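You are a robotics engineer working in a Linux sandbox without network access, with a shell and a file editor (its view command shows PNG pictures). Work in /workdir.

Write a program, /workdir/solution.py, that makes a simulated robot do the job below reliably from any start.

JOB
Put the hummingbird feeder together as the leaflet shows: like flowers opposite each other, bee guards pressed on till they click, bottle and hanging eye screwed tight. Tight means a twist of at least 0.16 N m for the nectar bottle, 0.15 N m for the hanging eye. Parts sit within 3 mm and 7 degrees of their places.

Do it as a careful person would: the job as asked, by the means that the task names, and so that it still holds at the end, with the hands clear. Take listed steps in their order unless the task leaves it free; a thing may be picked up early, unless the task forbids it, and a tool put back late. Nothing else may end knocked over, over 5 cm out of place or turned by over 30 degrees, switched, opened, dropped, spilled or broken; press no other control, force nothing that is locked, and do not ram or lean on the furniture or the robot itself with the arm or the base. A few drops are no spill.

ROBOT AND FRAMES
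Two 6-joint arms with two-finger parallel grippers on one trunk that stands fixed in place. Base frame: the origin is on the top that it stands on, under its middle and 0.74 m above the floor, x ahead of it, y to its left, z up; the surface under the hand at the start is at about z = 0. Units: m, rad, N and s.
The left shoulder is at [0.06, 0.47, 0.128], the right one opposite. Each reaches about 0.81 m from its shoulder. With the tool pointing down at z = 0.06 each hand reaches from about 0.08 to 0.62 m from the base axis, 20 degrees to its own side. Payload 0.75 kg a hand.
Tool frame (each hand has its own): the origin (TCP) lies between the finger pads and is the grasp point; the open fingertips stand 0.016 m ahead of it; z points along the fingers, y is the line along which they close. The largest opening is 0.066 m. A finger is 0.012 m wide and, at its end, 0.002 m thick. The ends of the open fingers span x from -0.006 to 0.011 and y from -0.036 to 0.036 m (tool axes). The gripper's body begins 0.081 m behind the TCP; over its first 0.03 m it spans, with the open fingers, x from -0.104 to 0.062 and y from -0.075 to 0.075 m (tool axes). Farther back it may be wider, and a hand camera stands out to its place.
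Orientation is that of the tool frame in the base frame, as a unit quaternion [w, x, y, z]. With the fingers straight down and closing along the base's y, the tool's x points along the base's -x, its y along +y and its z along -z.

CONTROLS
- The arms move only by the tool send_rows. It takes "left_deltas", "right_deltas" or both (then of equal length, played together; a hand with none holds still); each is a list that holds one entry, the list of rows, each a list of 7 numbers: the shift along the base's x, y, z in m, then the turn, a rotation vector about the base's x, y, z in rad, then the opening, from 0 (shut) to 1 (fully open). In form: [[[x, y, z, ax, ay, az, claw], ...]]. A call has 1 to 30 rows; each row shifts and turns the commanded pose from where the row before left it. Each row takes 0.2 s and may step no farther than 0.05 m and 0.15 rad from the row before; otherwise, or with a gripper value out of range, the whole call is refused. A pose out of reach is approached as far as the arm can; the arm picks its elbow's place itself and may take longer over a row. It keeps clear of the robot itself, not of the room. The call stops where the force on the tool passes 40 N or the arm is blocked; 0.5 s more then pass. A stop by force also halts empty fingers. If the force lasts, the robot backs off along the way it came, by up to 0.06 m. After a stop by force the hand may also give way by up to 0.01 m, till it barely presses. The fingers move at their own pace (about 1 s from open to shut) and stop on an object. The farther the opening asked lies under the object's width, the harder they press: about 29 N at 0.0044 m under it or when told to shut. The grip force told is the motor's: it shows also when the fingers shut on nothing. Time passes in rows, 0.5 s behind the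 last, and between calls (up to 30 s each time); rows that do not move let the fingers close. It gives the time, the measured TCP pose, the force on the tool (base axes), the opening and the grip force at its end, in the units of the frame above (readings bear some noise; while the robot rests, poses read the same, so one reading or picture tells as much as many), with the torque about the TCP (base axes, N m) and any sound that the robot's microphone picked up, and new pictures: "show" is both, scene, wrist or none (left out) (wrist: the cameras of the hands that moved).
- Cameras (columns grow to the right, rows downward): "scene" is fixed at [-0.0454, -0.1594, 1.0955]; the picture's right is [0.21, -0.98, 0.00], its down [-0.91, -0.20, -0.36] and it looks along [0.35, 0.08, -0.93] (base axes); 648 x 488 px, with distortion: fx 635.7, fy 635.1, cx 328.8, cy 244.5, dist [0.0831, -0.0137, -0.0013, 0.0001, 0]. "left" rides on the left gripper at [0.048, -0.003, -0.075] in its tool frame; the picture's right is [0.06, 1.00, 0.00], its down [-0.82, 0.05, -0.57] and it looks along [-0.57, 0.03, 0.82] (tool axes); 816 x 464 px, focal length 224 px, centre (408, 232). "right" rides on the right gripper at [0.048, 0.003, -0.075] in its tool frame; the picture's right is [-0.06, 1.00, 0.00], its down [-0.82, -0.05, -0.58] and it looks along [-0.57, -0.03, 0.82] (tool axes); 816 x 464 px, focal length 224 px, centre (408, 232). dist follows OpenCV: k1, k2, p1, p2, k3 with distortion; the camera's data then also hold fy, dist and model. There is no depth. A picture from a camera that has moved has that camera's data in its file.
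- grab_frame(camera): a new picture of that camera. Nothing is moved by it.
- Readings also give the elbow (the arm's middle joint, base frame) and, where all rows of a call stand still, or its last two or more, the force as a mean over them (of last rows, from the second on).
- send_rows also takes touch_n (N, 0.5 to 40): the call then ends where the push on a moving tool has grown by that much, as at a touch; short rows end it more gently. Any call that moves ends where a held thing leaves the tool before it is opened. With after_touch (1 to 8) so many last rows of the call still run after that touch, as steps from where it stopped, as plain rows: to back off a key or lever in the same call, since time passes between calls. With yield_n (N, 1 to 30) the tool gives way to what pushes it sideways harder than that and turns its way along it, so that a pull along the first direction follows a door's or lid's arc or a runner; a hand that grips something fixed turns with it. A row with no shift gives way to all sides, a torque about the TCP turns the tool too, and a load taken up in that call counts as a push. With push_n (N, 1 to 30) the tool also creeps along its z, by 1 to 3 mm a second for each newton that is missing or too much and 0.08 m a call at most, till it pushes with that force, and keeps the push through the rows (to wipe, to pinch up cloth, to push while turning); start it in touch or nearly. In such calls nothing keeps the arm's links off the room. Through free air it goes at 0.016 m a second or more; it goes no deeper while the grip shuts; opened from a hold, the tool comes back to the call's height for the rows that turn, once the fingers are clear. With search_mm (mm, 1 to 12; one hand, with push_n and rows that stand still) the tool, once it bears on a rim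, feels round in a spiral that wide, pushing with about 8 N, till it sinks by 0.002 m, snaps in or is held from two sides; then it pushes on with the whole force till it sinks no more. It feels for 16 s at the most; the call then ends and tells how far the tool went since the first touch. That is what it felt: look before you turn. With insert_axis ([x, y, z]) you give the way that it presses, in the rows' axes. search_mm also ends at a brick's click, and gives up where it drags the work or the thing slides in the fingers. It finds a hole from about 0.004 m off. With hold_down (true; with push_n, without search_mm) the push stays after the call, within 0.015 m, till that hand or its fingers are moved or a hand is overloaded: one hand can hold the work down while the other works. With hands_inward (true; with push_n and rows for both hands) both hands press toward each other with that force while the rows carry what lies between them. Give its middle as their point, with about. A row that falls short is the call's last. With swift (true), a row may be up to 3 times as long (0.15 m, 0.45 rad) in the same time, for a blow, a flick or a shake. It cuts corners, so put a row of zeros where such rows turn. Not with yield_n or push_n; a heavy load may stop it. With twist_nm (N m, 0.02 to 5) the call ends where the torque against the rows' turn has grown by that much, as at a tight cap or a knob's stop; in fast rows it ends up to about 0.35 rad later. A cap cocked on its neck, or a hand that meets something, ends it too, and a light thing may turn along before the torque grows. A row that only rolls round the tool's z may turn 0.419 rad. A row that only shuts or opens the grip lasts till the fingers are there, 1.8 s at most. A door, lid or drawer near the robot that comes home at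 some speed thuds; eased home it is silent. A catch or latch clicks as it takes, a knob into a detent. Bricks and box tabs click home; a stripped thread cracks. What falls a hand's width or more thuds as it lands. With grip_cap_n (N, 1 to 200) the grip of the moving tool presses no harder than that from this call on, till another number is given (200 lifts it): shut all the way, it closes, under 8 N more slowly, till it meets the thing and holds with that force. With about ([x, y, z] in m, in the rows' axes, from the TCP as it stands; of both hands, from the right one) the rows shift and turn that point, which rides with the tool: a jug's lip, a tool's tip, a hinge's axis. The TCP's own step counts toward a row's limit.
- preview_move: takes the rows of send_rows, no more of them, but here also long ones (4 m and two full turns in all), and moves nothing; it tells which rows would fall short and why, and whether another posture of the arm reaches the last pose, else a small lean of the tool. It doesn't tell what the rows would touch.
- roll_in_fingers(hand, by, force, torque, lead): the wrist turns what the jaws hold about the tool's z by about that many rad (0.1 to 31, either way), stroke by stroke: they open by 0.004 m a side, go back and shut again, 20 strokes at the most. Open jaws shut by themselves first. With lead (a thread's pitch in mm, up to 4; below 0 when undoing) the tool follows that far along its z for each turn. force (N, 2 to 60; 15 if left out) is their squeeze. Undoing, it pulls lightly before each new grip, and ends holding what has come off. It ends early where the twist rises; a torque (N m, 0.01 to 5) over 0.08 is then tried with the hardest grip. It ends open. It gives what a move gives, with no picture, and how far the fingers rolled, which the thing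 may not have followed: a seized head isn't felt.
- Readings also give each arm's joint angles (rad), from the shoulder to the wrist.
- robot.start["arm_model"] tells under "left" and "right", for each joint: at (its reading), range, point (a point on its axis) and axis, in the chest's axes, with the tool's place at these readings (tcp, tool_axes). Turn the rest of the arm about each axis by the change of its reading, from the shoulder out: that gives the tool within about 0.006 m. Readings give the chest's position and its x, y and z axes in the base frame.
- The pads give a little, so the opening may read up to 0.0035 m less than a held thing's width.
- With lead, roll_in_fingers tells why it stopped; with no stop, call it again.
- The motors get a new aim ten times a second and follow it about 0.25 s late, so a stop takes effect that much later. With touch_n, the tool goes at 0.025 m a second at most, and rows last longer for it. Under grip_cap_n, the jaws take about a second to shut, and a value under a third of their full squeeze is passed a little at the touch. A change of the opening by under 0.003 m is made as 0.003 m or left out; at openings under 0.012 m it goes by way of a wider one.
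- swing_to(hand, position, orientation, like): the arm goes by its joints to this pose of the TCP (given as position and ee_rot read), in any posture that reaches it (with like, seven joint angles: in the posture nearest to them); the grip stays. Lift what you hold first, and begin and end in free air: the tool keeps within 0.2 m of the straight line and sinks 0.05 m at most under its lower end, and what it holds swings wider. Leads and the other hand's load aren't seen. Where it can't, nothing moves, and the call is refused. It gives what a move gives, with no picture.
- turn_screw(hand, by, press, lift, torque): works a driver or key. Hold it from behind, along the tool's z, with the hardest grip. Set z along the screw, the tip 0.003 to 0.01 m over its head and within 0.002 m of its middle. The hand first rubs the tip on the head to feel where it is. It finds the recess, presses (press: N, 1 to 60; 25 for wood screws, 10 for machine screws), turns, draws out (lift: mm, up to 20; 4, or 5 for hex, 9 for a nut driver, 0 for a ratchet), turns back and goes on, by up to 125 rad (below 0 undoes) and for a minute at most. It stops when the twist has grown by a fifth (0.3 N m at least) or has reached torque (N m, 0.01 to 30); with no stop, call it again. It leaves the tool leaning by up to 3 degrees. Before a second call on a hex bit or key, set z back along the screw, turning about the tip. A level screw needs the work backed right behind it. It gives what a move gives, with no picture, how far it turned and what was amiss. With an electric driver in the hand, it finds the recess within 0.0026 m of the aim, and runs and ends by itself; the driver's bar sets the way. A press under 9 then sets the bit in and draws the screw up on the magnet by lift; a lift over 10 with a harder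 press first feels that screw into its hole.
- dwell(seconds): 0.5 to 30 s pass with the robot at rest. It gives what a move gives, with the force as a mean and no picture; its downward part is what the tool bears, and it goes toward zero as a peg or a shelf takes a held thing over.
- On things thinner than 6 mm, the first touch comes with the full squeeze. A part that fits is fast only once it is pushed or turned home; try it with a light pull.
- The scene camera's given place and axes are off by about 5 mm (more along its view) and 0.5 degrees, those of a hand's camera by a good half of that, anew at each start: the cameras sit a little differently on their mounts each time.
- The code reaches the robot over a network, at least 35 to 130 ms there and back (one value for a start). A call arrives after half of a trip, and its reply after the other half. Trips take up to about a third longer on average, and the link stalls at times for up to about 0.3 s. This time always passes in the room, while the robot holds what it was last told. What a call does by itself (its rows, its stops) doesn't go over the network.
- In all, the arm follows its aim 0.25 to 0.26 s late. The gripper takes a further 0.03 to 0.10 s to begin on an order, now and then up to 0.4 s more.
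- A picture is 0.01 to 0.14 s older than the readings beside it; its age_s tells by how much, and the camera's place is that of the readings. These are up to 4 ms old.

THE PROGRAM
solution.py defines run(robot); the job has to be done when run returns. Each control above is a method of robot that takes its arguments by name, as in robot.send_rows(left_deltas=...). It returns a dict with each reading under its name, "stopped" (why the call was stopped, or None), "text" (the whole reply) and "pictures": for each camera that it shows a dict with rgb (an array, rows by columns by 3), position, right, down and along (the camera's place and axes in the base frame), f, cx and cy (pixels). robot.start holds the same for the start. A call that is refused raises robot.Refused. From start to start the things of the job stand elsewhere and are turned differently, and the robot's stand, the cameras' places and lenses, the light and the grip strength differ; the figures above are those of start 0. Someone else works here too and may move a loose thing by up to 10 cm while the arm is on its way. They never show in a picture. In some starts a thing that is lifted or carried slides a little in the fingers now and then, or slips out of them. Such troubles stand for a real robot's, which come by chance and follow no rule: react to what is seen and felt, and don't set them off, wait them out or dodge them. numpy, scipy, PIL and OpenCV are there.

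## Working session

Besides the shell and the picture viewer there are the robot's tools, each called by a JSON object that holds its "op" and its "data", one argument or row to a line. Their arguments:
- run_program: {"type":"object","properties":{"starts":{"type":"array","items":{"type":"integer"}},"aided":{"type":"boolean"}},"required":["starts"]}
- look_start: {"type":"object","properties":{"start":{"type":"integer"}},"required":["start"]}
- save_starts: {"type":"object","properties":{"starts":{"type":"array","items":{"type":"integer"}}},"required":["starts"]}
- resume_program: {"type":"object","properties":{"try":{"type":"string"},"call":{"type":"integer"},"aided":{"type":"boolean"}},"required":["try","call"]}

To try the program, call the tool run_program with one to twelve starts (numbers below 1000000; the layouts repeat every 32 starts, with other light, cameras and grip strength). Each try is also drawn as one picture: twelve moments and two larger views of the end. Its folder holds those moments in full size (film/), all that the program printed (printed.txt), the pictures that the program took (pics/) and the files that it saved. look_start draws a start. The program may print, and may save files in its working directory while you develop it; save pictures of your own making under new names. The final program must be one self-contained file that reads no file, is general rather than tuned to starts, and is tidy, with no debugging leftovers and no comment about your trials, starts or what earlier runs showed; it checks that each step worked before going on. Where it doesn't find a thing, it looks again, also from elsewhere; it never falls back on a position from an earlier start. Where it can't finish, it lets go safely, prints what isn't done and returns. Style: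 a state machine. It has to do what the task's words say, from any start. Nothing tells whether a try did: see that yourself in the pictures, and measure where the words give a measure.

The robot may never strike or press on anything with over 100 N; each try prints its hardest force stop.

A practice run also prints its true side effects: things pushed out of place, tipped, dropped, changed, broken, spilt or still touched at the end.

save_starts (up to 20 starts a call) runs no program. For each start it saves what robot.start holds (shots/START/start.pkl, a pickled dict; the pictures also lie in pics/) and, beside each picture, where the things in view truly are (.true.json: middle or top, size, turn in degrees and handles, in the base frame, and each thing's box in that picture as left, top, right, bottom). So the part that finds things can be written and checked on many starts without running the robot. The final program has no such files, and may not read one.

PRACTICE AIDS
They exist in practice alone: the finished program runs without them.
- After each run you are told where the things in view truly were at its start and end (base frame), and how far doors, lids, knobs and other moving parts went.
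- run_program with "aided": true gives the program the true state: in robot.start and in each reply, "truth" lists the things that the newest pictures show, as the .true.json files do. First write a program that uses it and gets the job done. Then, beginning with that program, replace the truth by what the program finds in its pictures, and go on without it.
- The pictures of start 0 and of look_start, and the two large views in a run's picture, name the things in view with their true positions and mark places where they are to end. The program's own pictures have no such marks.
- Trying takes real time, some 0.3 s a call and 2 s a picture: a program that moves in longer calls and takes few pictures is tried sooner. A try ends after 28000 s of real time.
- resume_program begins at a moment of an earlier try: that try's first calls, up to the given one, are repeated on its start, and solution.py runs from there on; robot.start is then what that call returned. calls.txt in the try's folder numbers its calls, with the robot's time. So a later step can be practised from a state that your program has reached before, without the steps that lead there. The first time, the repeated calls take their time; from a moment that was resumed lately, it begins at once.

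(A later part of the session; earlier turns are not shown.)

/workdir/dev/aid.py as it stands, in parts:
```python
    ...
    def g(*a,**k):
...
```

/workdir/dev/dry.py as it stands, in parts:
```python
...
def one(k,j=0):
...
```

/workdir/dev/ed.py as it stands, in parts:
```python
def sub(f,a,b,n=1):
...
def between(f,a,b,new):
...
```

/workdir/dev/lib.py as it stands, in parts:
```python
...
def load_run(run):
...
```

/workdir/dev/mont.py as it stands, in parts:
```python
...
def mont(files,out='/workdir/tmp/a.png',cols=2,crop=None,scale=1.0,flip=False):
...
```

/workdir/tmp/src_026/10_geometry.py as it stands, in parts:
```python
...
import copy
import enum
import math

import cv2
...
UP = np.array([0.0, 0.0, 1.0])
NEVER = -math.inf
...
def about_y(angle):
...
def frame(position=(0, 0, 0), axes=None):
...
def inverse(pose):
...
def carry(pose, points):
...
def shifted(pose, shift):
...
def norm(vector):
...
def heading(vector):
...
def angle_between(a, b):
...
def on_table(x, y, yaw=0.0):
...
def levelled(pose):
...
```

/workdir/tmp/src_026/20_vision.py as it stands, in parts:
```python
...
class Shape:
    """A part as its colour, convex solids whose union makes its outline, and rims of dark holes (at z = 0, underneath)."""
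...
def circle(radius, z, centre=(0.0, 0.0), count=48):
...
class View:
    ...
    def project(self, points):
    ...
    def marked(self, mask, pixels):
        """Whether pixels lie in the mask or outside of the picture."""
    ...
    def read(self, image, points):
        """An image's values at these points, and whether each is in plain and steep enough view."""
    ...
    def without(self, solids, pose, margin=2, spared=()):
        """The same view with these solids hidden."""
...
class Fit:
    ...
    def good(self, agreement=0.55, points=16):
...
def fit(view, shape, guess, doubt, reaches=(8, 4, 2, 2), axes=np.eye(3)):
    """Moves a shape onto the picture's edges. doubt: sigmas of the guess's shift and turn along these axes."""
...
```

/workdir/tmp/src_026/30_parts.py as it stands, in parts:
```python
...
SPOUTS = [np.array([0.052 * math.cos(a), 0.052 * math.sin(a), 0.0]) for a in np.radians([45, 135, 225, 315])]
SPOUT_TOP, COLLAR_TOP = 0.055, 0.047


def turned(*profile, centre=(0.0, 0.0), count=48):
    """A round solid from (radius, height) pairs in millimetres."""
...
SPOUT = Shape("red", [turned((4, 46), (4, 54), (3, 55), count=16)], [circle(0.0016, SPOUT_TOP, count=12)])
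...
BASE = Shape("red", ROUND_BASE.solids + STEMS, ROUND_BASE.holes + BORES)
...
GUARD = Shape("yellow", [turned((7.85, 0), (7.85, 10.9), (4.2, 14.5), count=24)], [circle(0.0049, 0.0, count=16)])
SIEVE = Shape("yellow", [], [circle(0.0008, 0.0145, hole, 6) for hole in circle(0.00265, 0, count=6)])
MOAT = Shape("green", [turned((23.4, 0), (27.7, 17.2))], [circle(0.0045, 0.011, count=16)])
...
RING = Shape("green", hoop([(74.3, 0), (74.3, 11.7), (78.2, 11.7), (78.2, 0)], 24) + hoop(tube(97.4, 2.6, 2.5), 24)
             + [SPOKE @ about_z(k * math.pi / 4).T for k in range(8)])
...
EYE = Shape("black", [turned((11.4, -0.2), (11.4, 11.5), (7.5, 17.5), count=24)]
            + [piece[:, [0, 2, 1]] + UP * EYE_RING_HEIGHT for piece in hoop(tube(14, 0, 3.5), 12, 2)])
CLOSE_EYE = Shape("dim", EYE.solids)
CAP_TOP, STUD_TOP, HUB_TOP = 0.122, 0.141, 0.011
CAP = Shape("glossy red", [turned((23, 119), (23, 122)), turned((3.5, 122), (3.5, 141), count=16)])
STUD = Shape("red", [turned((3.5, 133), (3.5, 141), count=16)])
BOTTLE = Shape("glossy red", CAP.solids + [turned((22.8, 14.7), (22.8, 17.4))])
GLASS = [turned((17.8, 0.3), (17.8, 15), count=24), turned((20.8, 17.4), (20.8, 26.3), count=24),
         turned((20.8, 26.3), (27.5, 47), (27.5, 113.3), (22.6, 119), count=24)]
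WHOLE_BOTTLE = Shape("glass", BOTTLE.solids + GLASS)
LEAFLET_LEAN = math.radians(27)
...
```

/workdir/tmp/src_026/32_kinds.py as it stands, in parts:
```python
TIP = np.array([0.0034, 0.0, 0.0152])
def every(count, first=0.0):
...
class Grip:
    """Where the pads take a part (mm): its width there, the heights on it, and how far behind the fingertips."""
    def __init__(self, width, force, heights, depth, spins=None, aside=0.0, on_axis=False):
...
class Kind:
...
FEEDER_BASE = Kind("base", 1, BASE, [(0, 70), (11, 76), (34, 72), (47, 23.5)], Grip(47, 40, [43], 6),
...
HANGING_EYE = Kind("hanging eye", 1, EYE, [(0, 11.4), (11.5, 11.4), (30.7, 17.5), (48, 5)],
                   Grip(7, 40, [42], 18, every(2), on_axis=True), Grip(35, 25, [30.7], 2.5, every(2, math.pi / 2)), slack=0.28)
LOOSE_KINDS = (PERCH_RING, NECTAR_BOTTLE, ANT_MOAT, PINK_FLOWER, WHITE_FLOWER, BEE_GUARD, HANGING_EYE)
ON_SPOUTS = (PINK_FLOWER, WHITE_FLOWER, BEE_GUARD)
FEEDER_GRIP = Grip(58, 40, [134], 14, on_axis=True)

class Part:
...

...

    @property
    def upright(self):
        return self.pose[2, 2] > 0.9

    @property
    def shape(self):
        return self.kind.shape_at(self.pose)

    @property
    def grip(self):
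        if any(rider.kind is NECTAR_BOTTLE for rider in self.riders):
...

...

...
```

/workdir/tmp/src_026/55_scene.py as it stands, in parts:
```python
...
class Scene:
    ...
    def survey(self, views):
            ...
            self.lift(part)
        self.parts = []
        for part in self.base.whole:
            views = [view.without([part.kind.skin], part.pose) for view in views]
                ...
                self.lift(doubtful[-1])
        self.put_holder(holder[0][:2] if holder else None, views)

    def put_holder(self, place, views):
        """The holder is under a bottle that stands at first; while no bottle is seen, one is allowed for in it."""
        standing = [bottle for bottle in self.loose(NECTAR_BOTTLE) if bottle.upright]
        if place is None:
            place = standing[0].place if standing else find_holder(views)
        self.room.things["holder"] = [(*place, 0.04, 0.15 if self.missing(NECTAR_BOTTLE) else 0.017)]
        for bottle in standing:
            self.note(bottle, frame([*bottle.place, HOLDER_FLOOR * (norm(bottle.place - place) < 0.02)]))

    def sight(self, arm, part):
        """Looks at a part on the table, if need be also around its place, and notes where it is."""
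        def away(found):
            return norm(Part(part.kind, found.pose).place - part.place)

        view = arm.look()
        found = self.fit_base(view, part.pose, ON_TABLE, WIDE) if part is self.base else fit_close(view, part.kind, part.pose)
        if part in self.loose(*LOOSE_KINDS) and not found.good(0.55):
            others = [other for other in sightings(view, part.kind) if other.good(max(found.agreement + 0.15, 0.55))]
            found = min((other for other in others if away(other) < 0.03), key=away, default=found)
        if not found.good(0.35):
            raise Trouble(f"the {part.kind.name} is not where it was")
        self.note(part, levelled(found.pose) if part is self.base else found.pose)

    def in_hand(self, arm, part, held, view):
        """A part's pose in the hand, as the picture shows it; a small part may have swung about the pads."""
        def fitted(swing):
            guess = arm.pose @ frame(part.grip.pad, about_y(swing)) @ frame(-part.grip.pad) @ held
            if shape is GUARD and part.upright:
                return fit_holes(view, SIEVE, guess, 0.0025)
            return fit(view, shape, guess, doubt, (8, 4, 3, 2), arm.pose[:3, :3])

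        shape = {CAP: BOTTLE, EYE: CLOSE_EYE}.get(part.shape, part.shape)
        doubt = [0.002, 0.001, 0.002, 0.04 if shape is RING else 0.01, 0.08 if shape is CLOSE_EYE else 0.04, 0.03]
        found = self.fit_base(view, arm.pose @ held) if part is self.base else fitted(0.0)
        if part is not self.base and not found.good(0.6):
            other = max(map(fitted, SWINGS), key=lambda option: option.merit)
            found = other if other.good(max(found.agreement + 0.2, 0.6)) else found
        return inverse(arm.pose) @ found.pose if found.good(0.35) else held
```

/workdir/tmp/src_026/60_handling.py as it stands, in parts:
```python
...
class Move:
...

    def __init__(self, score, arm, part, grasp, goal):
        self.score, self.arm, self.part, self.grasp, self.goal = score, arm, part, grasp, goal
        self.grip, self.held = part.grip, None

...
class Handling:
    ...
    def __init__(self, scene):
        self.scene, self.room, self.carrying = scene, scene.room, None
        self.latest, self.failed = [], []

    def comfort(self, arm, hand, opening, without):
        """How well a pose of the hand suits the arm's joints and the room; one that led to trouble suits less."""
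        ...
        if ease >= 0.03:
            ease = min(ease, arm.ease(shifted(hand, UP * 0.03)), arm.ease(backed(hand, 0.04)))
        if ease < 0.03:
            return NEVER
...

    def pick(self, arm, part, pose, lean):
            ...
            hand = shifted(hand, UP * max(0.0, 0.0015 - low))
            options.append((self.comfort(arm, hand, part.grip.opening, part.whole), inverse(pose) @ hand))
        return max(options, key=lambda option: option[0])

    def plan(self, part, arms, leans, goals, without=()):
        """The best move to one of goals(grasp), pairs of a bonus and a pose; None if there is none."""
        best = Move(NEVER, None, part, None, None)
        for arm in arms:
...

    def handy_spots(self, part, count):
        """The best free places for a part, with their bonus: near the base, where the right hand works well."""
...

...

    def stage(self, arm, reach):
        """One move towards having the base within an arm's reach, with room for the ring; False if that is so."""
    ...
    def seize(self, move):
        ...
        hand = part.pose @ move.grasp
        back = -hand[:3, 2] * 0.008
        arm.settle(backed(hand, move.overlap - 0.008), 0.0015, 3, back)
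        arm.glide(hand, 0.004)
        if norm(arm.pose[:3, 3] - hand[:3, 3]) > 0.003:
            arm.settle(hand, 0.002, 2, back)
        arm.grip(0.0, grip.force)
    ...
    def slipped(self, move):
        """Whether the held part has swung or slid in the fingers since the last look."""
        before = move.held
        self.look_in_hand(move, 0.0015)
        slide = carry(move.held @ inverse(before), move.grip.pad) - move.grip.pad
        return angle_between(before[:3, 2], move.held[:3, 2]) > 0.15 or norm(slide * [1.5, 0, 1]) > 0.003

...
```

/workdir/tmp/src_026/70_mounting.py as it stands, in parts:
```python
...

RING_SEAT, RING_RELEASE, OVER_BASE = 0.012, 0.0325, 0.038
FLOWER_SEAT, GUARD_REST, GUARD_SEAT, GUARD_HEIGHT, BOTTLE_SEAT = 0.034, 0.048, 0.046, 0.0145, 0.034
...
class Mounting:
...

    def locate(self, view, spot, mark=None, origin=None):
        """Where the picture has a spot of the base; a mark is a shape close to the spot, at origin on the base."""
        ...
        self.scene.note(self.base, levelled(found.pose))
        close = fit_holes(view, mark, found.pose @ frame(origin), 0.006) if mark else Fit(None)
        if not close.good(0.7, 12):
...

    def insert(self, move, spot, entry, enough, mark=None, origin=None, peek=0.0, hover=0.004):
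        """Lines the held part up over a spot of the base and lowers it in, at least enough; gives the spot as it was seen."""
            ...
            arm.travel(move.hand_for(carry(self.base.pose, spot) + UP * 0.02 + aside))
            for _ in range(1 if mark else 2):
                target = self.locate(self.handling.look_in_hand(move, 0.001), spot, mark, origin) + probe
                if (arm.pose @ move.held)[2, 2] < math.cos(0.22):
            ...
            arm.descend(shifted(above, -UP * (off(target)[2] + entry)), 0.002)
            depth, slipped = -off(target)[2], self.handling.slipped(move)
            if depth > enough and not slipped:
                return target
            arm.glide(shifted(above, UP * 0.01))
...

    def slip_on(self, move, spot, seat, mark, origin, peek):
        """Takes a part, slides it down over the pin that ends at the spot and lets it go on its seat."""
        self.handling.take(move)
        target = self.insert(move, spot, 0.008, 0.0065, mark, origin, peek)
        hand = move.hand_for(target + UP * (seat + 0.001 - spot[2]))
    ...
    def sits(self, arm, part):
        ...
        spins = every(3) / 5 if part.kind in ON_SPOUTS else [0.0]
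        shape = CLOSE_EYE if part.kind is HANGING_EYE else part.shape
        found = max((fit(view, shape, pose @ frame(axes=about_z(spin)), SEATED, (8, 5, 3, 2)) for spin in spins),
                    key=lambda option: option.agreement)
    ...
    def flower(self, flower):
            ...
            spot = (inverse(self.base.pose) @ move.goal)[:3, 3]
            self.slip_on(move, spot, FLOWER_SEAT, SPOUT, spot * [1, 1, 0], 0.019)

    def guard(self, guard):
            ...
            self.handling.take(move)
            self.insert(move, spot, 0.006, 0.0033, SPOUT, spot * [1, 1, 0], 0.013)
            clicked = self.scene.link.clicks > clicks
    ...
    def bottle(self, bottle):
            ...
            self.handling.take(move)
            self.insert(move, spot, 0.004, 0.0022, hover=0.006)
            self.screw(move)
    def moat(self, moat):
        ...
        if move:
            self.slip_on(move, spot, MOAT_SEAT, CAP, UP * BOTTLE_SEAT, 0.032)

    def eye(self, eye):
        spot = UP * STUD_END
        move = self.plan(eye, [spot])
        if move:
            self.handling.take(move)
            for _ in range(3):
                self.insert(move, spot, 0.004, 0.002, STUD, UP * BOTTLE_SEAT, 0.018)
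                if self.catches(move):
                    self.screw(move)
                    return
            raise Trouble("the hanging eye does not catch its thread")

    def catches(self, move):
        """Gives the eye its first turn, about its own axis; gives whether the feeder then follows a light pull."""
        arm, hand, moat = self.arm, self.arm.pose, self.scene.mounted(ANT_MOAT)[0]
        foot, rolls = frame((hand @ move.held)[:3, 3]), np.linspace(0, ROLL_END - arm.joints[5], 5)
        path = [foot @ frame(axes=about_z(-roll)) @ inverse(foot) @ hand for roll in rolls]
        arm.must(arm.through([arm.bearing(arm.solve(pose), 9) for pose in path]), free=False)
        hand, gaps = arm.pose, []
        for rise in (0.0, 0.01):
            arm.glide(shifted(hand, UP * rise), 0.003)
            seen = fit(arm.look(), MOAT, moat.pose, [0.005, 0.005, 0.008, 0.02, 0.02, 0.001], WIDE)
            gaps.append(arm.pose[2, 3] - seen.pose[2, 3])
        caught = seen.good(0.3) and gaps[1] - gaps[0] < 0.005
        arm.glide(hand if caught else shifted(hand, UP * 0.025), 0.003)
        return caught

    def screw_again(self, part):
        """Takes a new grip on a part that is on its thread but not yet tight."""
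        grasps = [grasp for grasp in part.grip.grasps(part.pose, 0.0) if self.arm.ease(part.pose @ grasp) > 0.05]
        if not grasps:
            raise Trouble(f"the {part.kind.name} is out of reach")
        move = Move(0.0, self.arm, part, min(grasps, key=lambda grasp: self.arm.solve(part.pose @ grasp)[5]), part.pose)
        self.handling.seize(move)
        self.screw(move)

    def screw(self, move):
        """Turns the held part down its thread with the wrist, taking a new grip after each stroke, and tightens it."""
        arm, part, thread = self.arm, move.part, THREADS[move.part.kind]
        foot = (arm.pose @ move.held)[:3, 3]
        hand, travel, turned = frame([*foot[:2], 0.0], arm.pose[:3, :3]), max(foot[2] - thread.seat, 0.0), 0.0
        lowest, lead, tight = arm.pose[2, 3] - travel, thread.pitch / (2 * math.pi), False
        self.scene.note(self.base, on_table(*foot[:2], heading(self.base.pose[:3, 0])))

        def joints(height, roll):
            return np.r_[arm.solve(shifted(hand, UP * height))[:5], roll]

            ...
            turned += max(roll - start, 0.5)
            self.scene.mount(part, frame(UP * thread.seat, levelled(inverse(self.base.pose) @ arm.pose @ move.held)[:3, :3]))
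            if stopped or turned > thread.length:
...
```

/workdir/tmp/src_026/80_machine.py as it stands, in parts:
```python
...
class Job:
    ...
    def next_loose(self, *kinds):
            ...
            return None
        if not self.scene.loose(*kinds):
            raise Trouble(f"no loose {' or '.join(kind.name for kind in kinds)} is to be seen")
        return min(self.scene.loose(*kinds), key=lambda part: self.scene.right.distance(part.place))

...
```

```bash
cd /workdir/dev; grep "survey\|TROUBLE" ../runs/026_start27/log.txt | cut -c1-250 | head -5; cat > hg.py <<'E'
from lib import *
sc,d,shot=load_run('026_start27'); P=np.array([0.426,-0.046,0.007]); ims=[]
for n in sorted(d['SHOTS']):
    v=shot(n).view(); u=v.project(P); off=v.camera[:3,3]-P
    if 20<u[0]<796 and 20<u[1]<444 and not v.marked(v.hidden,u[None])[0] and off@v.camera[:3,2]<0 and np.hypot(*off[:2])<1.5*off[2]:
        x,y=np.clip(u.astype(int),[45,45],[771,419]); im=cv2.resize(np.clip(v.rgb,0,255).astype(np.uint8)[y-45:y+45,x-45:x+45,::-1],None,fx=2.4,fy=2.4,interpolation=cv2.INTER_CUBIC)
        cv2.circle(im,tuple(((u-[x-45,y-45])*2.4).astype(int)),22,(255,255,0),1); cv2.putText(im,'%d %d,%d'%(n,*off[:2]*1000),(3,16),0,.5,(255,255,0),2); ims.append(im)
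print(len(ims)); mont(ims[:21],cols=7)
E
python3 hg.py
```

```text
#65 survey bas(208 -80) per(234 299) bot(466 -87 lying) ant(471 -274) pin(354 56) pin(215 -247) whi(243 -378) whi(119 -289) bee(356 -327) bee(302 -347) bee(325 -236) han(436 58 lying)
#74 survey bas(208 -80) per(234 299) bot(466 -87 lying) ant(472 -275) pin(354 56) pin(215 -247) whi(243 -378) whi(119 -289) bee(356 -327) bee(302 -347) bee(325 -236) han(436 58 lying)
#100 survey bas(208 -80) per(234 299) bot(466 -87 lying) ant(472 -275) pin(354 56) pin(215 -247) whi(243 -378) whi(119 -288) bee(356 -328) bee(302 -347) bee(325 -236) han(436 58 lying)
#128 TROUBLE the white flower is not where it was
#158 survey bas(207 -79) bot(467 -88 lying) ant(471 -274) pin(353 56) pin(215 -247) whi(242 -378) whi(169 -226) bee(356 -327) bee(323 -235) bee(301 -347) han(436 58 lying)
124
```

View /workdir/tmp/a.png

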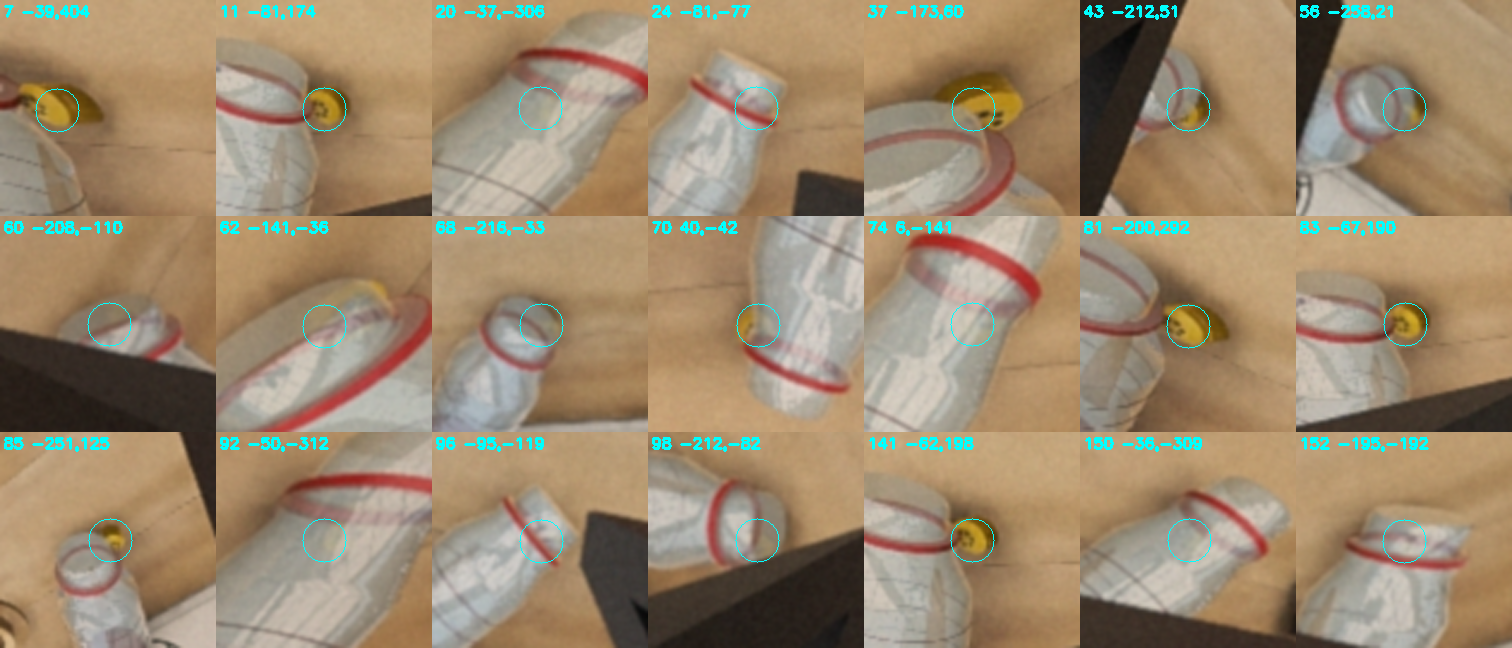

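```bash
cd /workdir/dev; cat > sl.py <<'E'
from lib import *
for run in sorted(r.split('/')[-1] for r in glob.glob('/workdir/runs/026_start*')):
    sc,d,shot=load_run(run); F=d['FITS']; out=[run[9:].ljust(2)]; c={}
    for i,f in enumerate(F):
        if abs(f[2][2,3]-0.034)<0.0003 and f[1] in('red','glossy red') and i and F[i-1][0]==f[0] and F[i-1][1] in('green','dim'):
            eye=F[i-1][1]=='dim'; c[eye]=c.get(eye,0)+1
            if c[eye]>2: continue
            held=max((g for g in F[:i] if g[0]==f[0]),key=lambda g:g[4])[3]
            v=shot(f[0]).view().without((EYE if eye else MOAT).solids,held)
            if eye:
                m=fit(v,MOAT,f[2]@frame(UP*CAP_TOP),HIGH_UP,WIDE); g=shifted(f[2],m.pose[:3,3]-carry(f[2],UP*CAP_TOP))
                s=fit(v,STUD,g,[0.002,0.002,0.0003]+[0.001]*3,(6,4,3,2))
                out+=['|E %.2f/%d %.2f/%d'%(m.agreement,m.points,s.agreement,s.points),((s.pose-g)[:2,3]*1000).round(1),((s.pose-f[3])[:3,3]*1000).round(1)]
            else:
                s=fit(v,CAP,f[2],[0.005,0.005,0.004]+[0.001]*3,WIDE); out+=['|M %.2f/%d'%(s.agreement,s.points),((s.pose-f[3])[:3,3]*1000).round(1)]
    print(*out)
E
OMP_NUM_THREADS=1 python3 sl.py | sed 's/  */ /g'
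```

```text
0 |M 1.00/85 [-0. -0.1 0.8] |E 0.70/122 0.89/18 [ 0.2 -0.5] [0.4 0.1 1.4]
1 |M 1.00/98 [-0.2 -0.1 1.6] |E 0.69/125 0.88/16 [0.9 0.3] [0.5 0.1 2.4] |E 0.77/128 0.89/18 [0.8 0.2] [0.5 0.1 2.2]
20 |M 1.00/92 [ 0.1 0. -0.8] |E 0.83/133 0.78/18 [0.3 0.5] [-0.3 0.1 -1.3]
24 |M 1.00/82 [ 0.1 -0.1 1.5] |E 0.86/115 0.71/17 [-0.2 0.4] [-0. 0. 0.2] |E 0.92/125 0.76/17 [-0.6 -0.1] [-0. -0.4 0.3]
25 |M 1.00/110 [0. 0. 0.3] |E 0.78/125 1.00/18 [0.7 0.4] [-0.2 -0.1 -0.6]
26
27
29 |M 1.00/95 [-0.1 -0.1 1. ] |E 0.75/121 0.76/17 [0.3 0.8] [ 0.1 -0. 0.6] |E 0.89/133 0.89/18 [-0.5 0.3] [0.4 0.1 1.5]
3 |M 1.00/92 [ 0. -0.1 1.2] |E 0.76/122 0.83/18 [ 1.3 -0.3] [0.2 0.1 1. ] |E 0.86/121 1.00/17 [ 0.2 -0.4] [0.1 0. 0.5]
30 |M 1.00/93 [-0.1 -0.1 1.2] |E 0.84/119 0.94/17 [-0.5 -0.2] [0.4 0.2 1.8]
31 |M 1.00/99 [0.2 0.5 4.1] |E 0.79/132 0.83/18 [-0.5 -0.8] [ 0.9 -0.3 3.8] |E 0.80/125 0.78/18 [0.8 0.4] [ 0.6 -0.5 3.2]
7 |M 1.00/94 [ 0. 0. -0.] |E 0.83/118 0.71/17 [ 0. -0.6] [-0. 0. -0.3] |E 0.81/132 0.65/17 [-0.2 0.2] [ 0.2 -0.2 1.6]
```

```bash
cd /workdir; cat > tmp/p.py <<'E'
import sys; sys.path.insert(0,'/workdir/dev')
from ed import *
# shapes and kinds
sub('src/30_parts.py','BOTTLE = Shape("glossy red", CAP.solids + [turned((22.8, 14.7), (22.8, 17.4))])\n','')
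sub('src/30_parts.py','WHOLE_BOTTLE = Shape("glass", BOTTLE.solids + GLASS)','WHOLE_BOTTLE = Shape("glass", CAP.solids + [turned((22.8, 14.7), (22.8, 17.4))] + GLASS)')
sub('src/32_kinds.py','Grip(7, 40, [42], 18, every(2), on_axis=True), Grip(35','Grip(22.8, 40, [6.5], 4.5, every(2)), Grip(35')
sub('src/32_kinds.py','FEEDER_GRIP = Grip(58, 40, [134], 14, on_axis=True)','FEEDER_GRIP, EYE_RING_GRIP = Grip(58, 40, [134], 14, on_axis=True), Grip(7, 40, [42], 18, every(2), on_axis=True)')
sub('src/32_kinds.py','''    @property
    def grip(self):
''','''    @property
    def close_shape(self):
        """Its looks in the hand or on the feeder."""
        return CLOSE_EYE if self.kind is HANGING_EYE else self.shape

    @property
    def grip(self):
        if self.kind is HANGING_EYE and self.seat is not None:
            return EYE_RING_GRIP
''')
sub('src/32_kinds.py','''    @property
    def hull(self):
        return np.vstack([self.kind.hull] + [carry(rider.seat, rider.kind.hull) for rider in self.riders])''','''    @property
    def hull(self):
        return np.vstack([self.kind.hull] + [carry(rider.seat, rider.kind.hull) for rider in self.riders])

    def overlap(self, grasp):
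        """How far the hand must back off from a grasp to have its fingertips clear of the part."""
        skin = carry(inverse(grasp), np.vstack([self.kind.skin, self.hull]))
        return TIP[2] - skin[np.hypot(skin[:, 0], skin[:, 1]) < 0.035, 2].min() + 0.012''')
# scene
between('src/55_scene.py','    def sight(self, arm, part):',None,'''    def sight(self, arm, part):
        """Looks at a part, a loose one if need be also around its place, and notes where it is."""
        def away(found):
            return norm(Part(part.kind, found.pose).place - part.place)

        view = arm.look()
        if part is self.base:
            found = self.fit_base(view, part.pose, ON_TABLE, WIDE)
        elif part.seat is not None:
            found = fit(view, part.close_shape, part.pose, HIGH_UP, WIDE)
        else:
            found = fit_close(view, part.kind, part.pose)
            others = [] if found.good(0.55) else sightings(view, part.kind)
            better = [other for other in others if other.good(max(found.agreement + 0.15, 0.55)) and away(other) < 0.03]
            found = min(better, key=away, default=found)
        if not found.good(0.35):
            raise Trouble(f"the {part.kind.name} is not where it was")
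        self.note(part, levelled(found.pose) if part is self.base else found.pose)

    def in_hand(self, arm, part, held, view):
        """A part's pose in the hand, as the picture shows it; it may have swung about the pads."""
        def fitted(swing):
            guess = arm.pose @ frame(part.grip.pad, about_y(swing)) @ frame(-part.grip.pad) @ held
            if shape is GUARD and part.upright:
                return fit_holes(view, SIEVE, guess, 0.0025)
            return fit(view, shape, guess, doubt, WIDE if shape is CAP else (8, 4, 3, 2), arm.pose[:3, :3])

        shape = part.close_shape
        doubt = [0.002, 0.001, 0.002, 0.04 if shape is RING else 0.01, 0.04, 0.03]
        found = self.fit_base(view, arm.pose @ held) if part is self.base else fitted(0.0)
        if shape not in (BASE, CAP) and not found.good(0.6):
            other = max(map(fitted, SWINGS), key=lambda option: option.merit)
            found = other if other.good(max(found.agreement + 0.2, 0.6)) else found
        return inverse(arm.pose) @ found.pose if found.good(0.35) else held
''')
sub('src/55_scene.py','''        self.put_holder(holder[0][:2] if holder else None, views)
''','''        self.put_holder(holder[0][:2] if holder else None, views)
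        self.find_riders(whole_views)

    def find_riders(self, views):
        """Notes missing parts that turn out to rest on their places on the base."""
        for kind in LOOSE_KINDS:
            for seat in (frame(spot, about_z(spin)) for spot in RESTS[kind] for spin in every(3) / 5):
                if self.missing(kind) and all(norm((rider.seat - seat)[:3, 3]) > 0.011 for rider in self.base.riders):
                    score, part = support(views, Part(kind, self.base.pose @ seat))
                    found = inverse(self.base.pose) @ part.pose
                    if score > 0.3 and norm((found - seat)[:2, 3]) < 0.005:
                        self.mount(part, frame(seat[:3, 3], found[:3, :3]))
''')
sub('src/55_scene.py','''        self.parts = []
        for part in self.base.whole:''','''        self.parts, whole_views = [], views
        for part in self.base.whole:''')
sub('src/32_kinds.py','''FEEDER_GRIP, EYE''','''RESTS = {PERCH_RING: [UP * RING_SEAT], NECTAR_BOTTLE: [UP * (BOTTLE_SEAT + 0.009)], ANT_MOAT: [UP * MOAT_SEAT],
         HANGING_EYE: [UP * (EYE_SEAT + 0.004)], BEE_GUARD: [spout + UP * GUARD_REST for spout in SPOUTS],
         **dict.fromkeys((PINK_FLOWER, WHITE_FLOWER), [spout + UP * FLOWER_SEAT for spout in SPOUTS])}
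FEEDER_GRIP, EYE''')
sub('src/30_parts.py','CAP_TOP, STUD_TOP, HUB_TOP = 0.122, 0.141, 0.011\n','')
sub('src/30_parts.py','SPOUT_TOP, COLLAR_TOP = 0.055, 0.047\n','''SPOUT_TOP, COLLAR_TOP, STUD_END = 0.055, 0.047, 0.175
RING_SEAT, FLOWER_SEAT, GUARD_REST, GUARD_SEAT = 0.012, 0.034, 0.048, 0.046
BOTTLE_SEAT, MOAT_SEAT, EYE_SEAT = 0.034, 0.156, 0.167
''')
between('src/70_mounting.py','RING_SEAT, RING_RELEASE','PROBES','RING_RELEASE, OVER_BASE, GUARD_HEIGHT = 0.0325, 0.038, 0.0145\n')
# handling
between('src/60_handling.py','        self.grip, self.held = part.grip, None','    @property\n    def gripped','''        self.grip, self.overlap, self.held = part.grip, part.overlap(grasp), None

''')
sub('src/60_handling.py','''    def __init__(self, score, arm, part, grasp, goal):
        self.score, self.arm, self.part, self.grasp, self.goal = score, arm, part, grasp, goal''','''    def __init__(self, arm, part, grasp, goal, score=0.0):
        self.arm, self.part, self.grasp, self.goal, self.score = arm, part, grasp, goal, score''')
sub('src/60_handling.py','def comfort(self, arm, hand, opening, without):','def comfort(self, arm, hand, opening, without, overlap=0.0):')
sub('src/60_handling.py','arm.ease(backed(hand, 0.04)))\n','arm.ease(backed(hand, max(overlap, 0.04))))\n')
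sub('src/60_handling.py','''            options.append((self.comfort(arm, hand, part.grip.opening, part.whole), inverse(pose) @ hand))''','''            options.append((self.comfort(arm, hand, part.grip.opening, part.whole, part.overlap(grasp)), inverse(pose) @ hand))''')
between('src/60_handling.py','        best = Move(NEVER, None','    def handy_spots','''        best, record = None, NEVER
        for arm, lean in itertools.product(arms, leans):
            taking, grasp = self.pick(arm, part, part.pose, lean)
            if taking > NEVER:
                width, overlap = part.grip.width + 0.008, part.overlap(grasp)
                for bonus, goal in sorted(goals(grasp), key=lambda option: -option[0]):
                    score = taking + bonus - 2 * part.upright * abs(lean)
                    if score + MOST_COMFORT < record:
                        break
                    score += self.comfort(arm, goal @ grasp, width, [*part.whole, *without], overlap)
                    if score > record:
                        best, record = Move(arm, part, grasp, goal, score), score
        return best

''')
sub('src/10_geometry.py','import enum\n','import enum\nimport itertools\n')
sub('src/60_handling.py','''        back = -hand[:3, 2] * 0.008
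        arm.settle(backed(hand, move.overlap - 0.008), 0.0015, 3, back)''','''        arm.settle(backed(hand, move.overlap - 0.008), 0.0015, 3, -hand[:3, 2] * 0.008)''')
sub('src/60_handling.py','arm.settle(hand, 0.002, 2, back)','arm.settle(hand, 0.002, 2, -hand[:3, 2] * 0.02)')
sub('src/60_handling.py','''"""Whether the held part has swung or slid in the fingers since the last look."""''','''"""Whether the held part has swung or been pushed back in the fingers since the last look."""''')
sub('src/60_handling.py','''        slide = carry(move.held @ inverse(before), move.grip.pad) - move.grip.pad
        return angle_between(before[:3, 2], move.held[:3, 2]) > 0.15 or norm(slide * [1.5, 0, 1]) > 0.003''','''        across, _, out = carry(move.held @ inverse(before), move.grip.pad) - move.grip.pad
        return angle_between(before[:3, 2], move.held[:3, 2]) > 0.15 or math.hypot(1.5 * across, min(out, 0.0)) > 0.003''')
sub('src/60_handling.py','self.latest, self.failed = [], []','self.latest, self.failed, self.hiders = [], [], [NECTAR_BOTTLE, ANT_MOAT, FEEDER_BASE]')
sub('src/60_handling.py','''    def stage(self, arm, reach):''','''    def uncover(self):
        """Moves the next of the big parts aside, as it may hide a small one."""
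        while self.hiders:
            kind = self.hiders.pop(0)
            for part in [self.scene.base] if kind is FEEDER_BASE else self.scene.loose(kind):
                move = self.clearing([part], part.place, 0.05)
                if move:
                    self.set_down(move)
                    return

    def stage(self, arm, reach):''')
sub('src/80_machine.py','''        if not self.scene.loose(*kinds):
''','''        if not self.scene.loose(*kinds):
            self.handling.uncover()
''')
# mounting
between('src/70_mounting.py','    def locate(self, view, spot','        close = fit_holes','''    def locate_stud(self, view):
        """Where the picture has the end of the bottle's stud; the part under it tells its height."""
        under = self.scene.mounted(NECTAR_BOTTLE, ANT_MOAT)[-1]
        found = fit(view, under.shape, under.pose, [0.005, 0.005, 0.004] + [0.001] * 3, WIDE)
        if not found.good(0.45):
            raise Trouble(f"the {under.kind.name} is not where it was")
        end = carry(found.pose, UP * (STUD_END - under.seat[2, 3]))
        stud = fit(view, STUD, frame(end), [0.002, 0.002, 0.0003] + [0.001] * 3, (6, 4, 3, 2))
        return stud.pose[:3, 3] if under.kind is ANT_MOAT and stud.good(0.45, 12) else end

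    def locate(self, view, spot, mark=None, origin=None):
        """Where the picture has a spot of the base; a mark is a shape close to the spot, at origin on the base."""
        if self.scene.mounted(NECTAR_BOTTLE):
            return self.locate_stud(view)
        found = self.scene.fit_base(view, self.base.pose)
        if not found.good(0.45, 40):
            raise Trouble("the base is not where it was")
        self.scene.note(self.base, levelled(found.pose))
''')
sub('src/30_parts.py','STUD = Shape("red", [turned((3.5, 133), (3.5, 141), count=16)])','STUD = Shape("red", [turned((3.5, -8), (3.5, 0), count=16)])')
sub('src/70_mounting.py','for _ in range(1 if mark else 2):','for _ in range(1 if peek else 2):')
sub('src/70_mounting.py','''            depth, slipped = -off(target)[2], self.handling.slipped(move)
''','''            depth, slipped = -off(target)[2], self.handling.slipped(move)
            depth = max(depth, -off(target)[2])
''')
sub('src/70_mounting.py','def slip_on(self, move, spot, seat, mark, origin, peek):','def slip_on(self, move, spot, seat, peek, mark=None):')
sub('src/70_mounting.py','self.insert(move, spot, 0.008, 0.0065, mark, origin, peek)','self.insert(move, spot, 0.008, 0.0065, peek, mark)')
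sub('src/70_mounting.py','def insert(self, move, spot, entry, enough, mark=None, origin=None, peek=0.0, hover=0.004):','def insert(self, move, spot, entry, enough, peek=0.0, mark=None, hover=0.004):')
sub('src/70_mounting.py','spot, mark, origin) + probe','spot, mark, spot * [1, 1, 0]) + probe')
sub('src/70_mounting.py','self.slip_on(move, spot, FLOWER_SEAT, SPOUT, spot * [1, 1, 0], 0.019)','self.slip_on(move, spot, FLOWER_SEAT, 0.019, SPOUT)')
sub('src/70_mounting.py','0.0033, SPOUT, spot * [1, 1, 0], 0.013)','0.0033, 0.013, SPOUT)')
sub('src/70_mounting.py','MOAT_SEAT, CAP, UP * BOTTLE_SEAT, 0.032)','MOAT_SEAT, 0.032)')
sub('src/70_mounting.py','0.004, 0.0022, hover=0.006','0.004, 0.0018, hover=0.006')
sub('src/70_mounting.py','''        shape = CLOSE_EYE if part.kind is HANGING_EYE else part.shape
        found = max((fit(view, shape, pose''','''        found = max((fit(view, part.close_shape, pose''')
between('src/70_mounting.py','    def eye(self, eye):','    def screw(self, move):','''    def eye(self, eye):
        """Starts the eye on its thread, holding it by the hub, where it cannot swing."""
        spot = UP * STUD_END
        move = self.plan(eye, [spot])
        if move:
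            self.handling.take(move)
            for _ in range(3):
                self.insert(move, spot, 0.004, 0.001, 0.018)
                if self.catches(move):
                    self.release(move, self.on_thread(move, EYE_SEAT + 0.003), False)
                    return
            raise Trouble("the hanging eye does not catch its thread")

    def catches(self, move):
        """Gives the eye its first turn, about its own axis; gives whether the feeder then follows a light pull."""
        arm, hand = self.arm, self.arm.pose
        foot, rolls = frame((hand @ move.held)[:3, 3]), np.linspace(0, ROLL_END - arm.joints[5], 5)
        path = [foot @ frame(axes=about_z(-roll)) @ inverse(foot) @ hand for roll in rolls]
        arm.must(arm.through([arm.bearing(arm.solve(pose), 9) for pose in path]), free=False)
        hand = arm.pose
        arm.glide(shifted(hand, UP * 0.01), 0.003)
        view, foot = self.handling.look_in_hand(move, 0.0015), (arm.pose @ move.held)[:3, 3]
        moat = max((fit(view, MOAT, frame(foot - UP * gap), HIGH_UP, WIDE) for gap in (0.014, 0.026)), key=lambda found: found.merit)
        caught = moat.good(0.4) and foot[2] - moat.pose[2, 3] < 0.019
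        arm.glide(hand if caught else shifted(hand, UP * 0.025), 0.003)
        return caught

    def on_thread(self, move, height):
        """The seat of a held part that is on its thread at this height; the base is noted to stand under it."""
        pose = move.arm.pose @ move.held
        self.scene.note(self.base, on_table(*pose[:2, 3], heading(self.base.pose[:3, 0])))
        return frame(UP * height, levelled(inverse(self.base.pose) @ pose)[:3, :3])

    def screw_again(self, part):
        """Takes a new grip on a part that is on its thread but not yet tight."""
        grasps = [grasp for grasp in part.grip.grasps(part.pose, 0.0) if self.arm.ease(part.pose @ grasp) > 0.05]
        if not grasps:
            raise Trouble(f"the {part.kind.name} is out of reach")
        move = Move(self.arm, part, min(grasps, key=lambda grasp: self.arm.solve(part.pose @ grasp)[5]), part.pose)
        self.handling.seize(move)
        self.screw(move)

''')
sub('src/70_mounting.py','''        self.scene.note(self.base, on_table(*foot[:2], heading(self.base.pose[:3, 0])))

        def joints''','''
        def joints''')
sub('src/70_mounting.py','self.scene.mount(part, frame(UP * thread.seat, levelled(inverse(self.base.pose) @ arm.pose @ move.held)[:3, :3]))','self.scene.mount(part, self.on_thread(move, thread.seat))')
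E
python3 tmp/p.py; head -20 src/10_geometry.py; grep -n "HUB_TOP\|CAP_TOP\|STUD_TOP\|[^_]BOTTLE\b" src/*.py dev/dry.py dev/true.py | cut -c1-160; cat dev/dry.py | head -80; cat dev/dry2.sh
```

```text
import collections
import contextlib
import copy
import enum
import itertools
import math

import cv2
import numpy as np
from scipy.optimize import least_squares
from scipy.spatial.transform import Rotation

UP = np.array([0.0, 0.0, 1.0])
NEVER = -math.inf


# ---------------------------------------------------------------- geometry

def turn(vector):
    return cv2.Rodrigues(np.asarray(vector, float))[0]
src/80_machine.py:5:State = enum.Enum("State", "CALIBRATE SURVEY RING FLOWERS GUARDS BOTTLE MOAT EYE FINISH RECOVER")
src/80_machine.py:71:        return State.GUARDS if self.advance([BEE_GUARD], self.mounting.guard, self.mounting.press) else State.BOTTLE
src/80_machine.py:74:        return State.BOTTLE if self.advance([NECTAR_BOTTLE], self.mounting.bottle, self.mounting.screw_again) else State.MOAT
# kinematic dry run: perfect arms, no vision
from lib import *
import lib,time,traceback
import os; FLIP=os.environ.get('FLIP')
class Dummy:
    def without(s,*a,**k): return s
    def share(s,*a): return 1
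def dry(k,jolt=None,verbose=False):
    job=Job(FakeRobot(k)); sc=job.scene; T=true_things(k); furnish_scene(sc,T); sc.parts.remove(sc.base); job.mounting.base=sc.base; sc.room.things.pop('leaflet',None)
    o=[o for o in T if o['name']=='leaflet']; o=o[0] if o else dict(centre=[.62,0],yaw=-90); y=math.radians(o['yaw']+90)
    sc.room.put_leaflet(on_table(*o['centre'][:2],y)@frame([-.092,0,0])); rng=np.random.default_rng(k+100*(jolt or 0))
    for p in sc.loose(NECTAR_BOTTLE):
        if not p.upright:
            for _ in range(200):
                P=p.kind.resting(p.place,about_z(rng.uniform(0,6.28))@LYING); c=np.array(p.kind.cylinders(P))
                if (sc.room.margin(c[:,:2],[p])-c[:,2]).min()>.002: sc.note(p,P); break
    if jolt:
        p=([sc.base]*4+sc.parts)[rng.integers(4+len(sc.parts))]
        for _ in range(200):
            a=rng.uniform(0,6.28); P=shifted(p.pose,about_z(a)[:,0]*rng.uniform(.05,.1)); c=np.array(p.kind.cylinders(P))
            if (sc.room.margin(c[:,:2],[p])-c[:,2]).min()>.004 and abs(P[1,3])<.53: sc.note(p,P); break
    if FLIP:
        for p in [sc.loose(PINK_FLOWER)[0],sc.loose(WHITE_FLOWER)[1]]+sc.loose(BEE_GUARD)[:3]:
            sc.note(p,p.kind.resting(p.place,about_z(rng.uniform(0,6.28))@(UPSIDE_DOWN if p.kind is not BEE_GUARD else [UPSIDE_DOWN,LYING,ON_SHOULDER][rng.integers(3)])))
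    Q={a:a.solve(a.home) for a in sc.arms}; M=[]; cur=[None]; gaps=[1]
    for a in sc.arms: a.aim=Q[a]; a.adrift=False; a.lead*=0
    Arm.joints=property(lambda a:Q[a]); Arm.width=property(lambda a:max(a.opening,cur[0].grip.width if cur[0] else 0)); Arm.look=lambda a:Dummy()
    def send(a,aims,free=True,**o):
        for q in aims: assert (q>a.limits[:,0]-.02).all() and (q<a.limits[:,1]+.02).all(),'limit'
        a.aim=Q[a]=aims[-1]; return 'twist' if 'twist_nm' in o and rng.random()<.4 else None
    Arm.send=send; Arm.bearing=lambda a,q,f:(setattr(a.link,'clicks',a.link.clicks+1),q)[1]; Mounting.tighten=lambda s,q:True
    lib.fit=lambda v,s,g,*a,**k:Fit(g,1,200); lib.fit_resting=lambda v,k,g:Fit(g,1,200); lib.fit_holes=lambda v,k,g,r:Fit(g,1,200); lib.fit_close=lambda v,k,g:Fit(g,1,200)
    def take(h,m): cur[0]=m; M.append(m.part.kind.name.split()[-1][:2]+m.arm.side[0].upper()*(m.arm is sc.left)+('%d'%round(math.degrees(angle_between((m.part.pose@m.grasp)[:3,2],-UP)))).lstrip('0')+('^' if not m.part.upright and m.goal[2,2]>.9 else '' if m.goal[2,3]>.02 and m.part.upright else '>')); _take(h,m)
    Handling.take=take
    st=State.RING; t=time.time()
    try:
        while st is not State.FINISH and len(M)<45: st=getattr(job,st.name.lower())()
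    except Trouble as e: M.append(f'TROUBLE {e} base {sc.base.place}')
    except AssertionError as e: M.append('ASSERT '+traceback.format_exc()[-600:])
    return M,time.time()-t,job
_c=Mounting.catches; Mounting.catches=lambda s,m:(_c(s,m),s.arm.glide(shifted(s.arm.pose,-UP*.025)),True)[2]
_take=Handling.take; _j=Arm.joints; _w=Arm.width
def one(k,j=0):
    Arm.joints,Arm.width=_j,_w
    return dry(k,j)
if __name__=='__main__':
    N=[]
    for j in eval(sys.argv[1]):
      for k in eval(sys.argv[2]):
        M,t,job=one(k,j); N.append(len(M))
        if len(M)>int(sys.argv[3]) or M[-1][:4] in('TROU','ASSE') or not job.scene.mounted(HANGING_EYE): print(k,j,len(M),'%.0fs'%t,' '.join(m for m in M if len(m)>2),flush=True)
    print('moves',np.mean(N),max(N))
(timeout 570 python3 dry.py $1 "range(0,32,2)" $2 > ../tmp/d0.txt 2>&1 &  timeout 570 python3 dry.py $1 "range(1,32,2)" $2 > ../tmp/d1.txt 2>&1; wait); cat ../tmp/d0.txt ../tmp/d1.txt | cut -c1-230
```

```bash
cd /workdir/dev; export OMP_NUM_THREADS=1; bash dry2.sh [0] 19
```

```text
0 0 18 6s riL ba> fl12 flL12> bo30> bo45^ eyL39^ TROUBLE the fingers do not hold the hanging eye rightly base [ 0.26  -0.075]
2 0 18 5s riL fl> ba> bo1> bo46^ eyL39^ TROUBLE the fingers do not hold the hanging eye rightly base [ 0.4699 -0.39  ]
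4 0 17 5s riL fl> ba> fl24 bo45^ ey49^ TROUBLE the fingers do not hold the hanging eye rightly base [ 0.2  -0.06]
6 0 16 6s riL gu12 bo20^ eyL16> ey39^ TROUBLE the fingers do not hold the hanging eye rightly base [ 0.243 -0.053]
8 0 16 9s riL ba> fl24 bo10^ ey34^ TROUBLE the fingers do not hold the hanging eye rightly base [ 0.275 -0.075]
10 0 17 5s boL> riL ba12> fl24 bo45^ eyL39^ TROUBLE the fingers do not hold the hanging eye rightly base [ 0.425 -0.36 ]
12 0 18 5s riL fl> ba> gu12 bo30^ mo24> ey39^ TROUBLE the fingers do not hold the hanging eye rightly base [ 0.215  -0.0751]
14 0 18 4s riL fl> fl> baL> bo35^ eyL34^ TROUBLE the fingers do not hold the hanging eye rightly base [ 0.2   -0.045]
16 0 18 5s fl> riL gu> ba> fl12 gu12 bo45^ ey39^ TROUBLE the fingers do not hold the hanging eye rightly base [ 0.23 -0.06]
18 0 18 7s riL ba> bo21> flL> bo46^ ey39^ TROUBLE the fingers do not hold the hanging eye rightly base [ 0.5  -0.42]
20 0 19 5s riL fl> baL> bo11> fl12 bo46^ mo12> eyL24^ TROUBLE the fingers do not hold the hanging eye rightly base [ 0.185 -0.045]
22 0 17 8s riL gu> ba> fl12 bo20^ eyL39^ TROUBLE the fingers do not hold the hanging eye rightly base [ 0.2  -0.06]
24 0 19 5s riL fl> ba> flL> bo30^ eyL36> ey39^ TROUBLE the fingers do not hold the hanging eye rightly base [ 0.185  -0.0601]
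26 0 17 5s riL bo40> ba> bo45^ ey39^ TROUBLE the fingers do not hold the hanging eye rightly base [ 0.305 -0.105]
28 0 17 6s riL fl> ba> bo20^ ey39^ TROUBLE the fingers do not hold the hanging eye rightly base [ 0.26  -0.075]
30 0 17 4s riL fl> ey29^ baL> fl24 bo25^ TROUBLE the fingers do not hold the hanging eye rightly base [ 0.185 -0.045]
moves 17.5 19
1 0 19 6s fl12> ey26> riL ey39^ ba> bo40> bo45^ TROUBLE the fingers do not hold the hanging eye rightly base [ 0.29  -0.105]
3 0 15 4s riL ba> eyL24^ TROUBLE the fingers do not hold the hanging eye rightly base [ 0.245 -0.075]
5 0 18 4s gu> riL mo> ba12> bo45^ eyL19^ TROUBLE the fingers do not hold the hanging eye rightly base [ 0.4699 -0.405 ]
7 0 10 2s riL bo10> TROUBLE no loose bee guard is to be seen base [ 0.187 -0.019]
9 0 17 4s riL ba> fl24 guL24> bo5^ eyL39^ TROUBLE the fingers do not hold the hanging eye rightly base [ 0.2   -0.045]
11 0 16 8s riL fl12 flL24> bo30^ ey34^ TROUBLE the fingers do not hold the hanging eye rightly base [ 0.196 -0.032]
13 0 16 7s riL ba> bo25^ eyL39^ TROUBLE the fingers do not hold the hanging eye rightly base [ 0.245  -0.0901]
15 0 18 4s riL ba24> bo35^ mo12> eyL36> ey39^ TROUBLE the fingers do not hold the hanging eye rightly base [ 0.5   -0.405]
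17 0 18 4s riL fl> mo> ba> bo30^ ey39^ TROUBLE the fingers do not hold the hanging eye rightly base [ 0.17   -0.0601]
19 0 16 4s riL gu12 bo45^ mo12> ey39^ TROUBLE the fingers do not hold the hanging eye rightly base [ 0.18  -0.024]
21 0 17 8s ey14> riL ey39^ ba> fl24 bo25^ TROUBLE the fingers do not hold the hanging eye rightly base [ 0.335 -0.12 ]
23 0 19 6s riL gu> baL> fl12 flL> bo40^ ey24> ey39^ TROUBLE the fingers do not hold the hanging eye rightly base [ 0.17   -0.0601]
25 0 18 5s fl> ba> riL fl24 bo20^ mo12> ey39^ TROUBLE the fingers do not hold the hanging eye rightly base [ 0.14 -0.12]
27 0 15 3s riL fl12 gu12 bo6^ ey34^ TROUBLE the fingers do not hold the hanging eye rightly base [ 0.208  -0.0821]
29 0 18 4s riL fl> fl> ba> fl12 gu12 bo35^ eyL24^ TROUBLE the fingers do not hold the hanging eye rightly base [ 0.29  -0.105]
31 0 17 3s riL mo> ba12> fl24 bo45^ eyL19^ TROUBLE the fingers do not hold the hanging eye rightly base [ 0.4699 -0.42  ]
moves 16.6875 19
```

```bash
cd /workdir/dev; cat sv2.py; cat build.sh; cat full.py
```

```text
from lib import *
import time
for run in sys.argv[1:]:
    sc,d,shot=load_run(run); ns=sorted(d['SHOTS']); T={}
    first=[n for n in ns[:14] if d['SHOTS'][n]['side']=='left'][:6]+[n for n in ns[:12] if d['SHOTS'][n]['side']=='right'][:6]
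    for n in first:
        for o in d['SHOTS'][n]['truth'] or []: T[(o['name'],round(o['centre'][0],2),round(o['centre'][1],2))]=o
    b=[o for o in T.values() if o['name']=='feeder base'][0]; sc.note(sc.base,true_pose(b))
    sc.survey([shot(n).view() for n in first]); out=[]
    for p in sc.parts:
        e=min(norm(p.place-o['centre'][:2]) for o in T.values() if KINDS.get(o['name']) is p.kind)
        if e>.008: out.append((p.kind.name,round(e*1000),p.upright))
    h=[o for o in T.values() if o['name']=='bottle holder'][0]
    print(run,'missing',sc.missing(*LOOSE_KINDS),out,'holder',round(norm(np.array(sc.room.things['holder'][0][:2])-h['centre'][:2])*1000),[p.upright for p in sc.loose(NECTAR_BOTTLE,BEE_GUARD)],flush=True)
#!/bin/bash
cd /workdir; cat src/[0-8]*.py dev/true.py dev/aid.py dev/$1.py > solution.py; python3 -c "import ast;ast.parse(open('solution.py').read())"
```

```bash
cd /workdir/dev; export OMP_NUM_THREADS=1; python3 - <<'E'
s=open('dry.py').read()
s=s.replace("    Handling.take=take\n","    Handling.take=take; Handling.seize=lambda h,m:(cur.__setitem__(0,m),_seize(h,m))\n").replace("_take=Handling.take;","_take=Handling.take; _seize=Handling.seize;")
open('dry.py','w').write(s)
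E
bash dry2.sh [0] 19; python3 sv2.py 026_start27 026_start3; bash build.sh full
```

```text
moves 16.5 18
7 0 10 2s riL bo10> TROUBLE no loose bee guard is to be seen base [ 0.187 -0.019]
moves 15.75 18
026_start27 missing 1 [] holder 2 [np.False_, np.True_, np.True_, np.True_]
026_start3 missing 0 [] holder 4 [np.True_, np.True_, np.True_, np.True_, np.True_]
```

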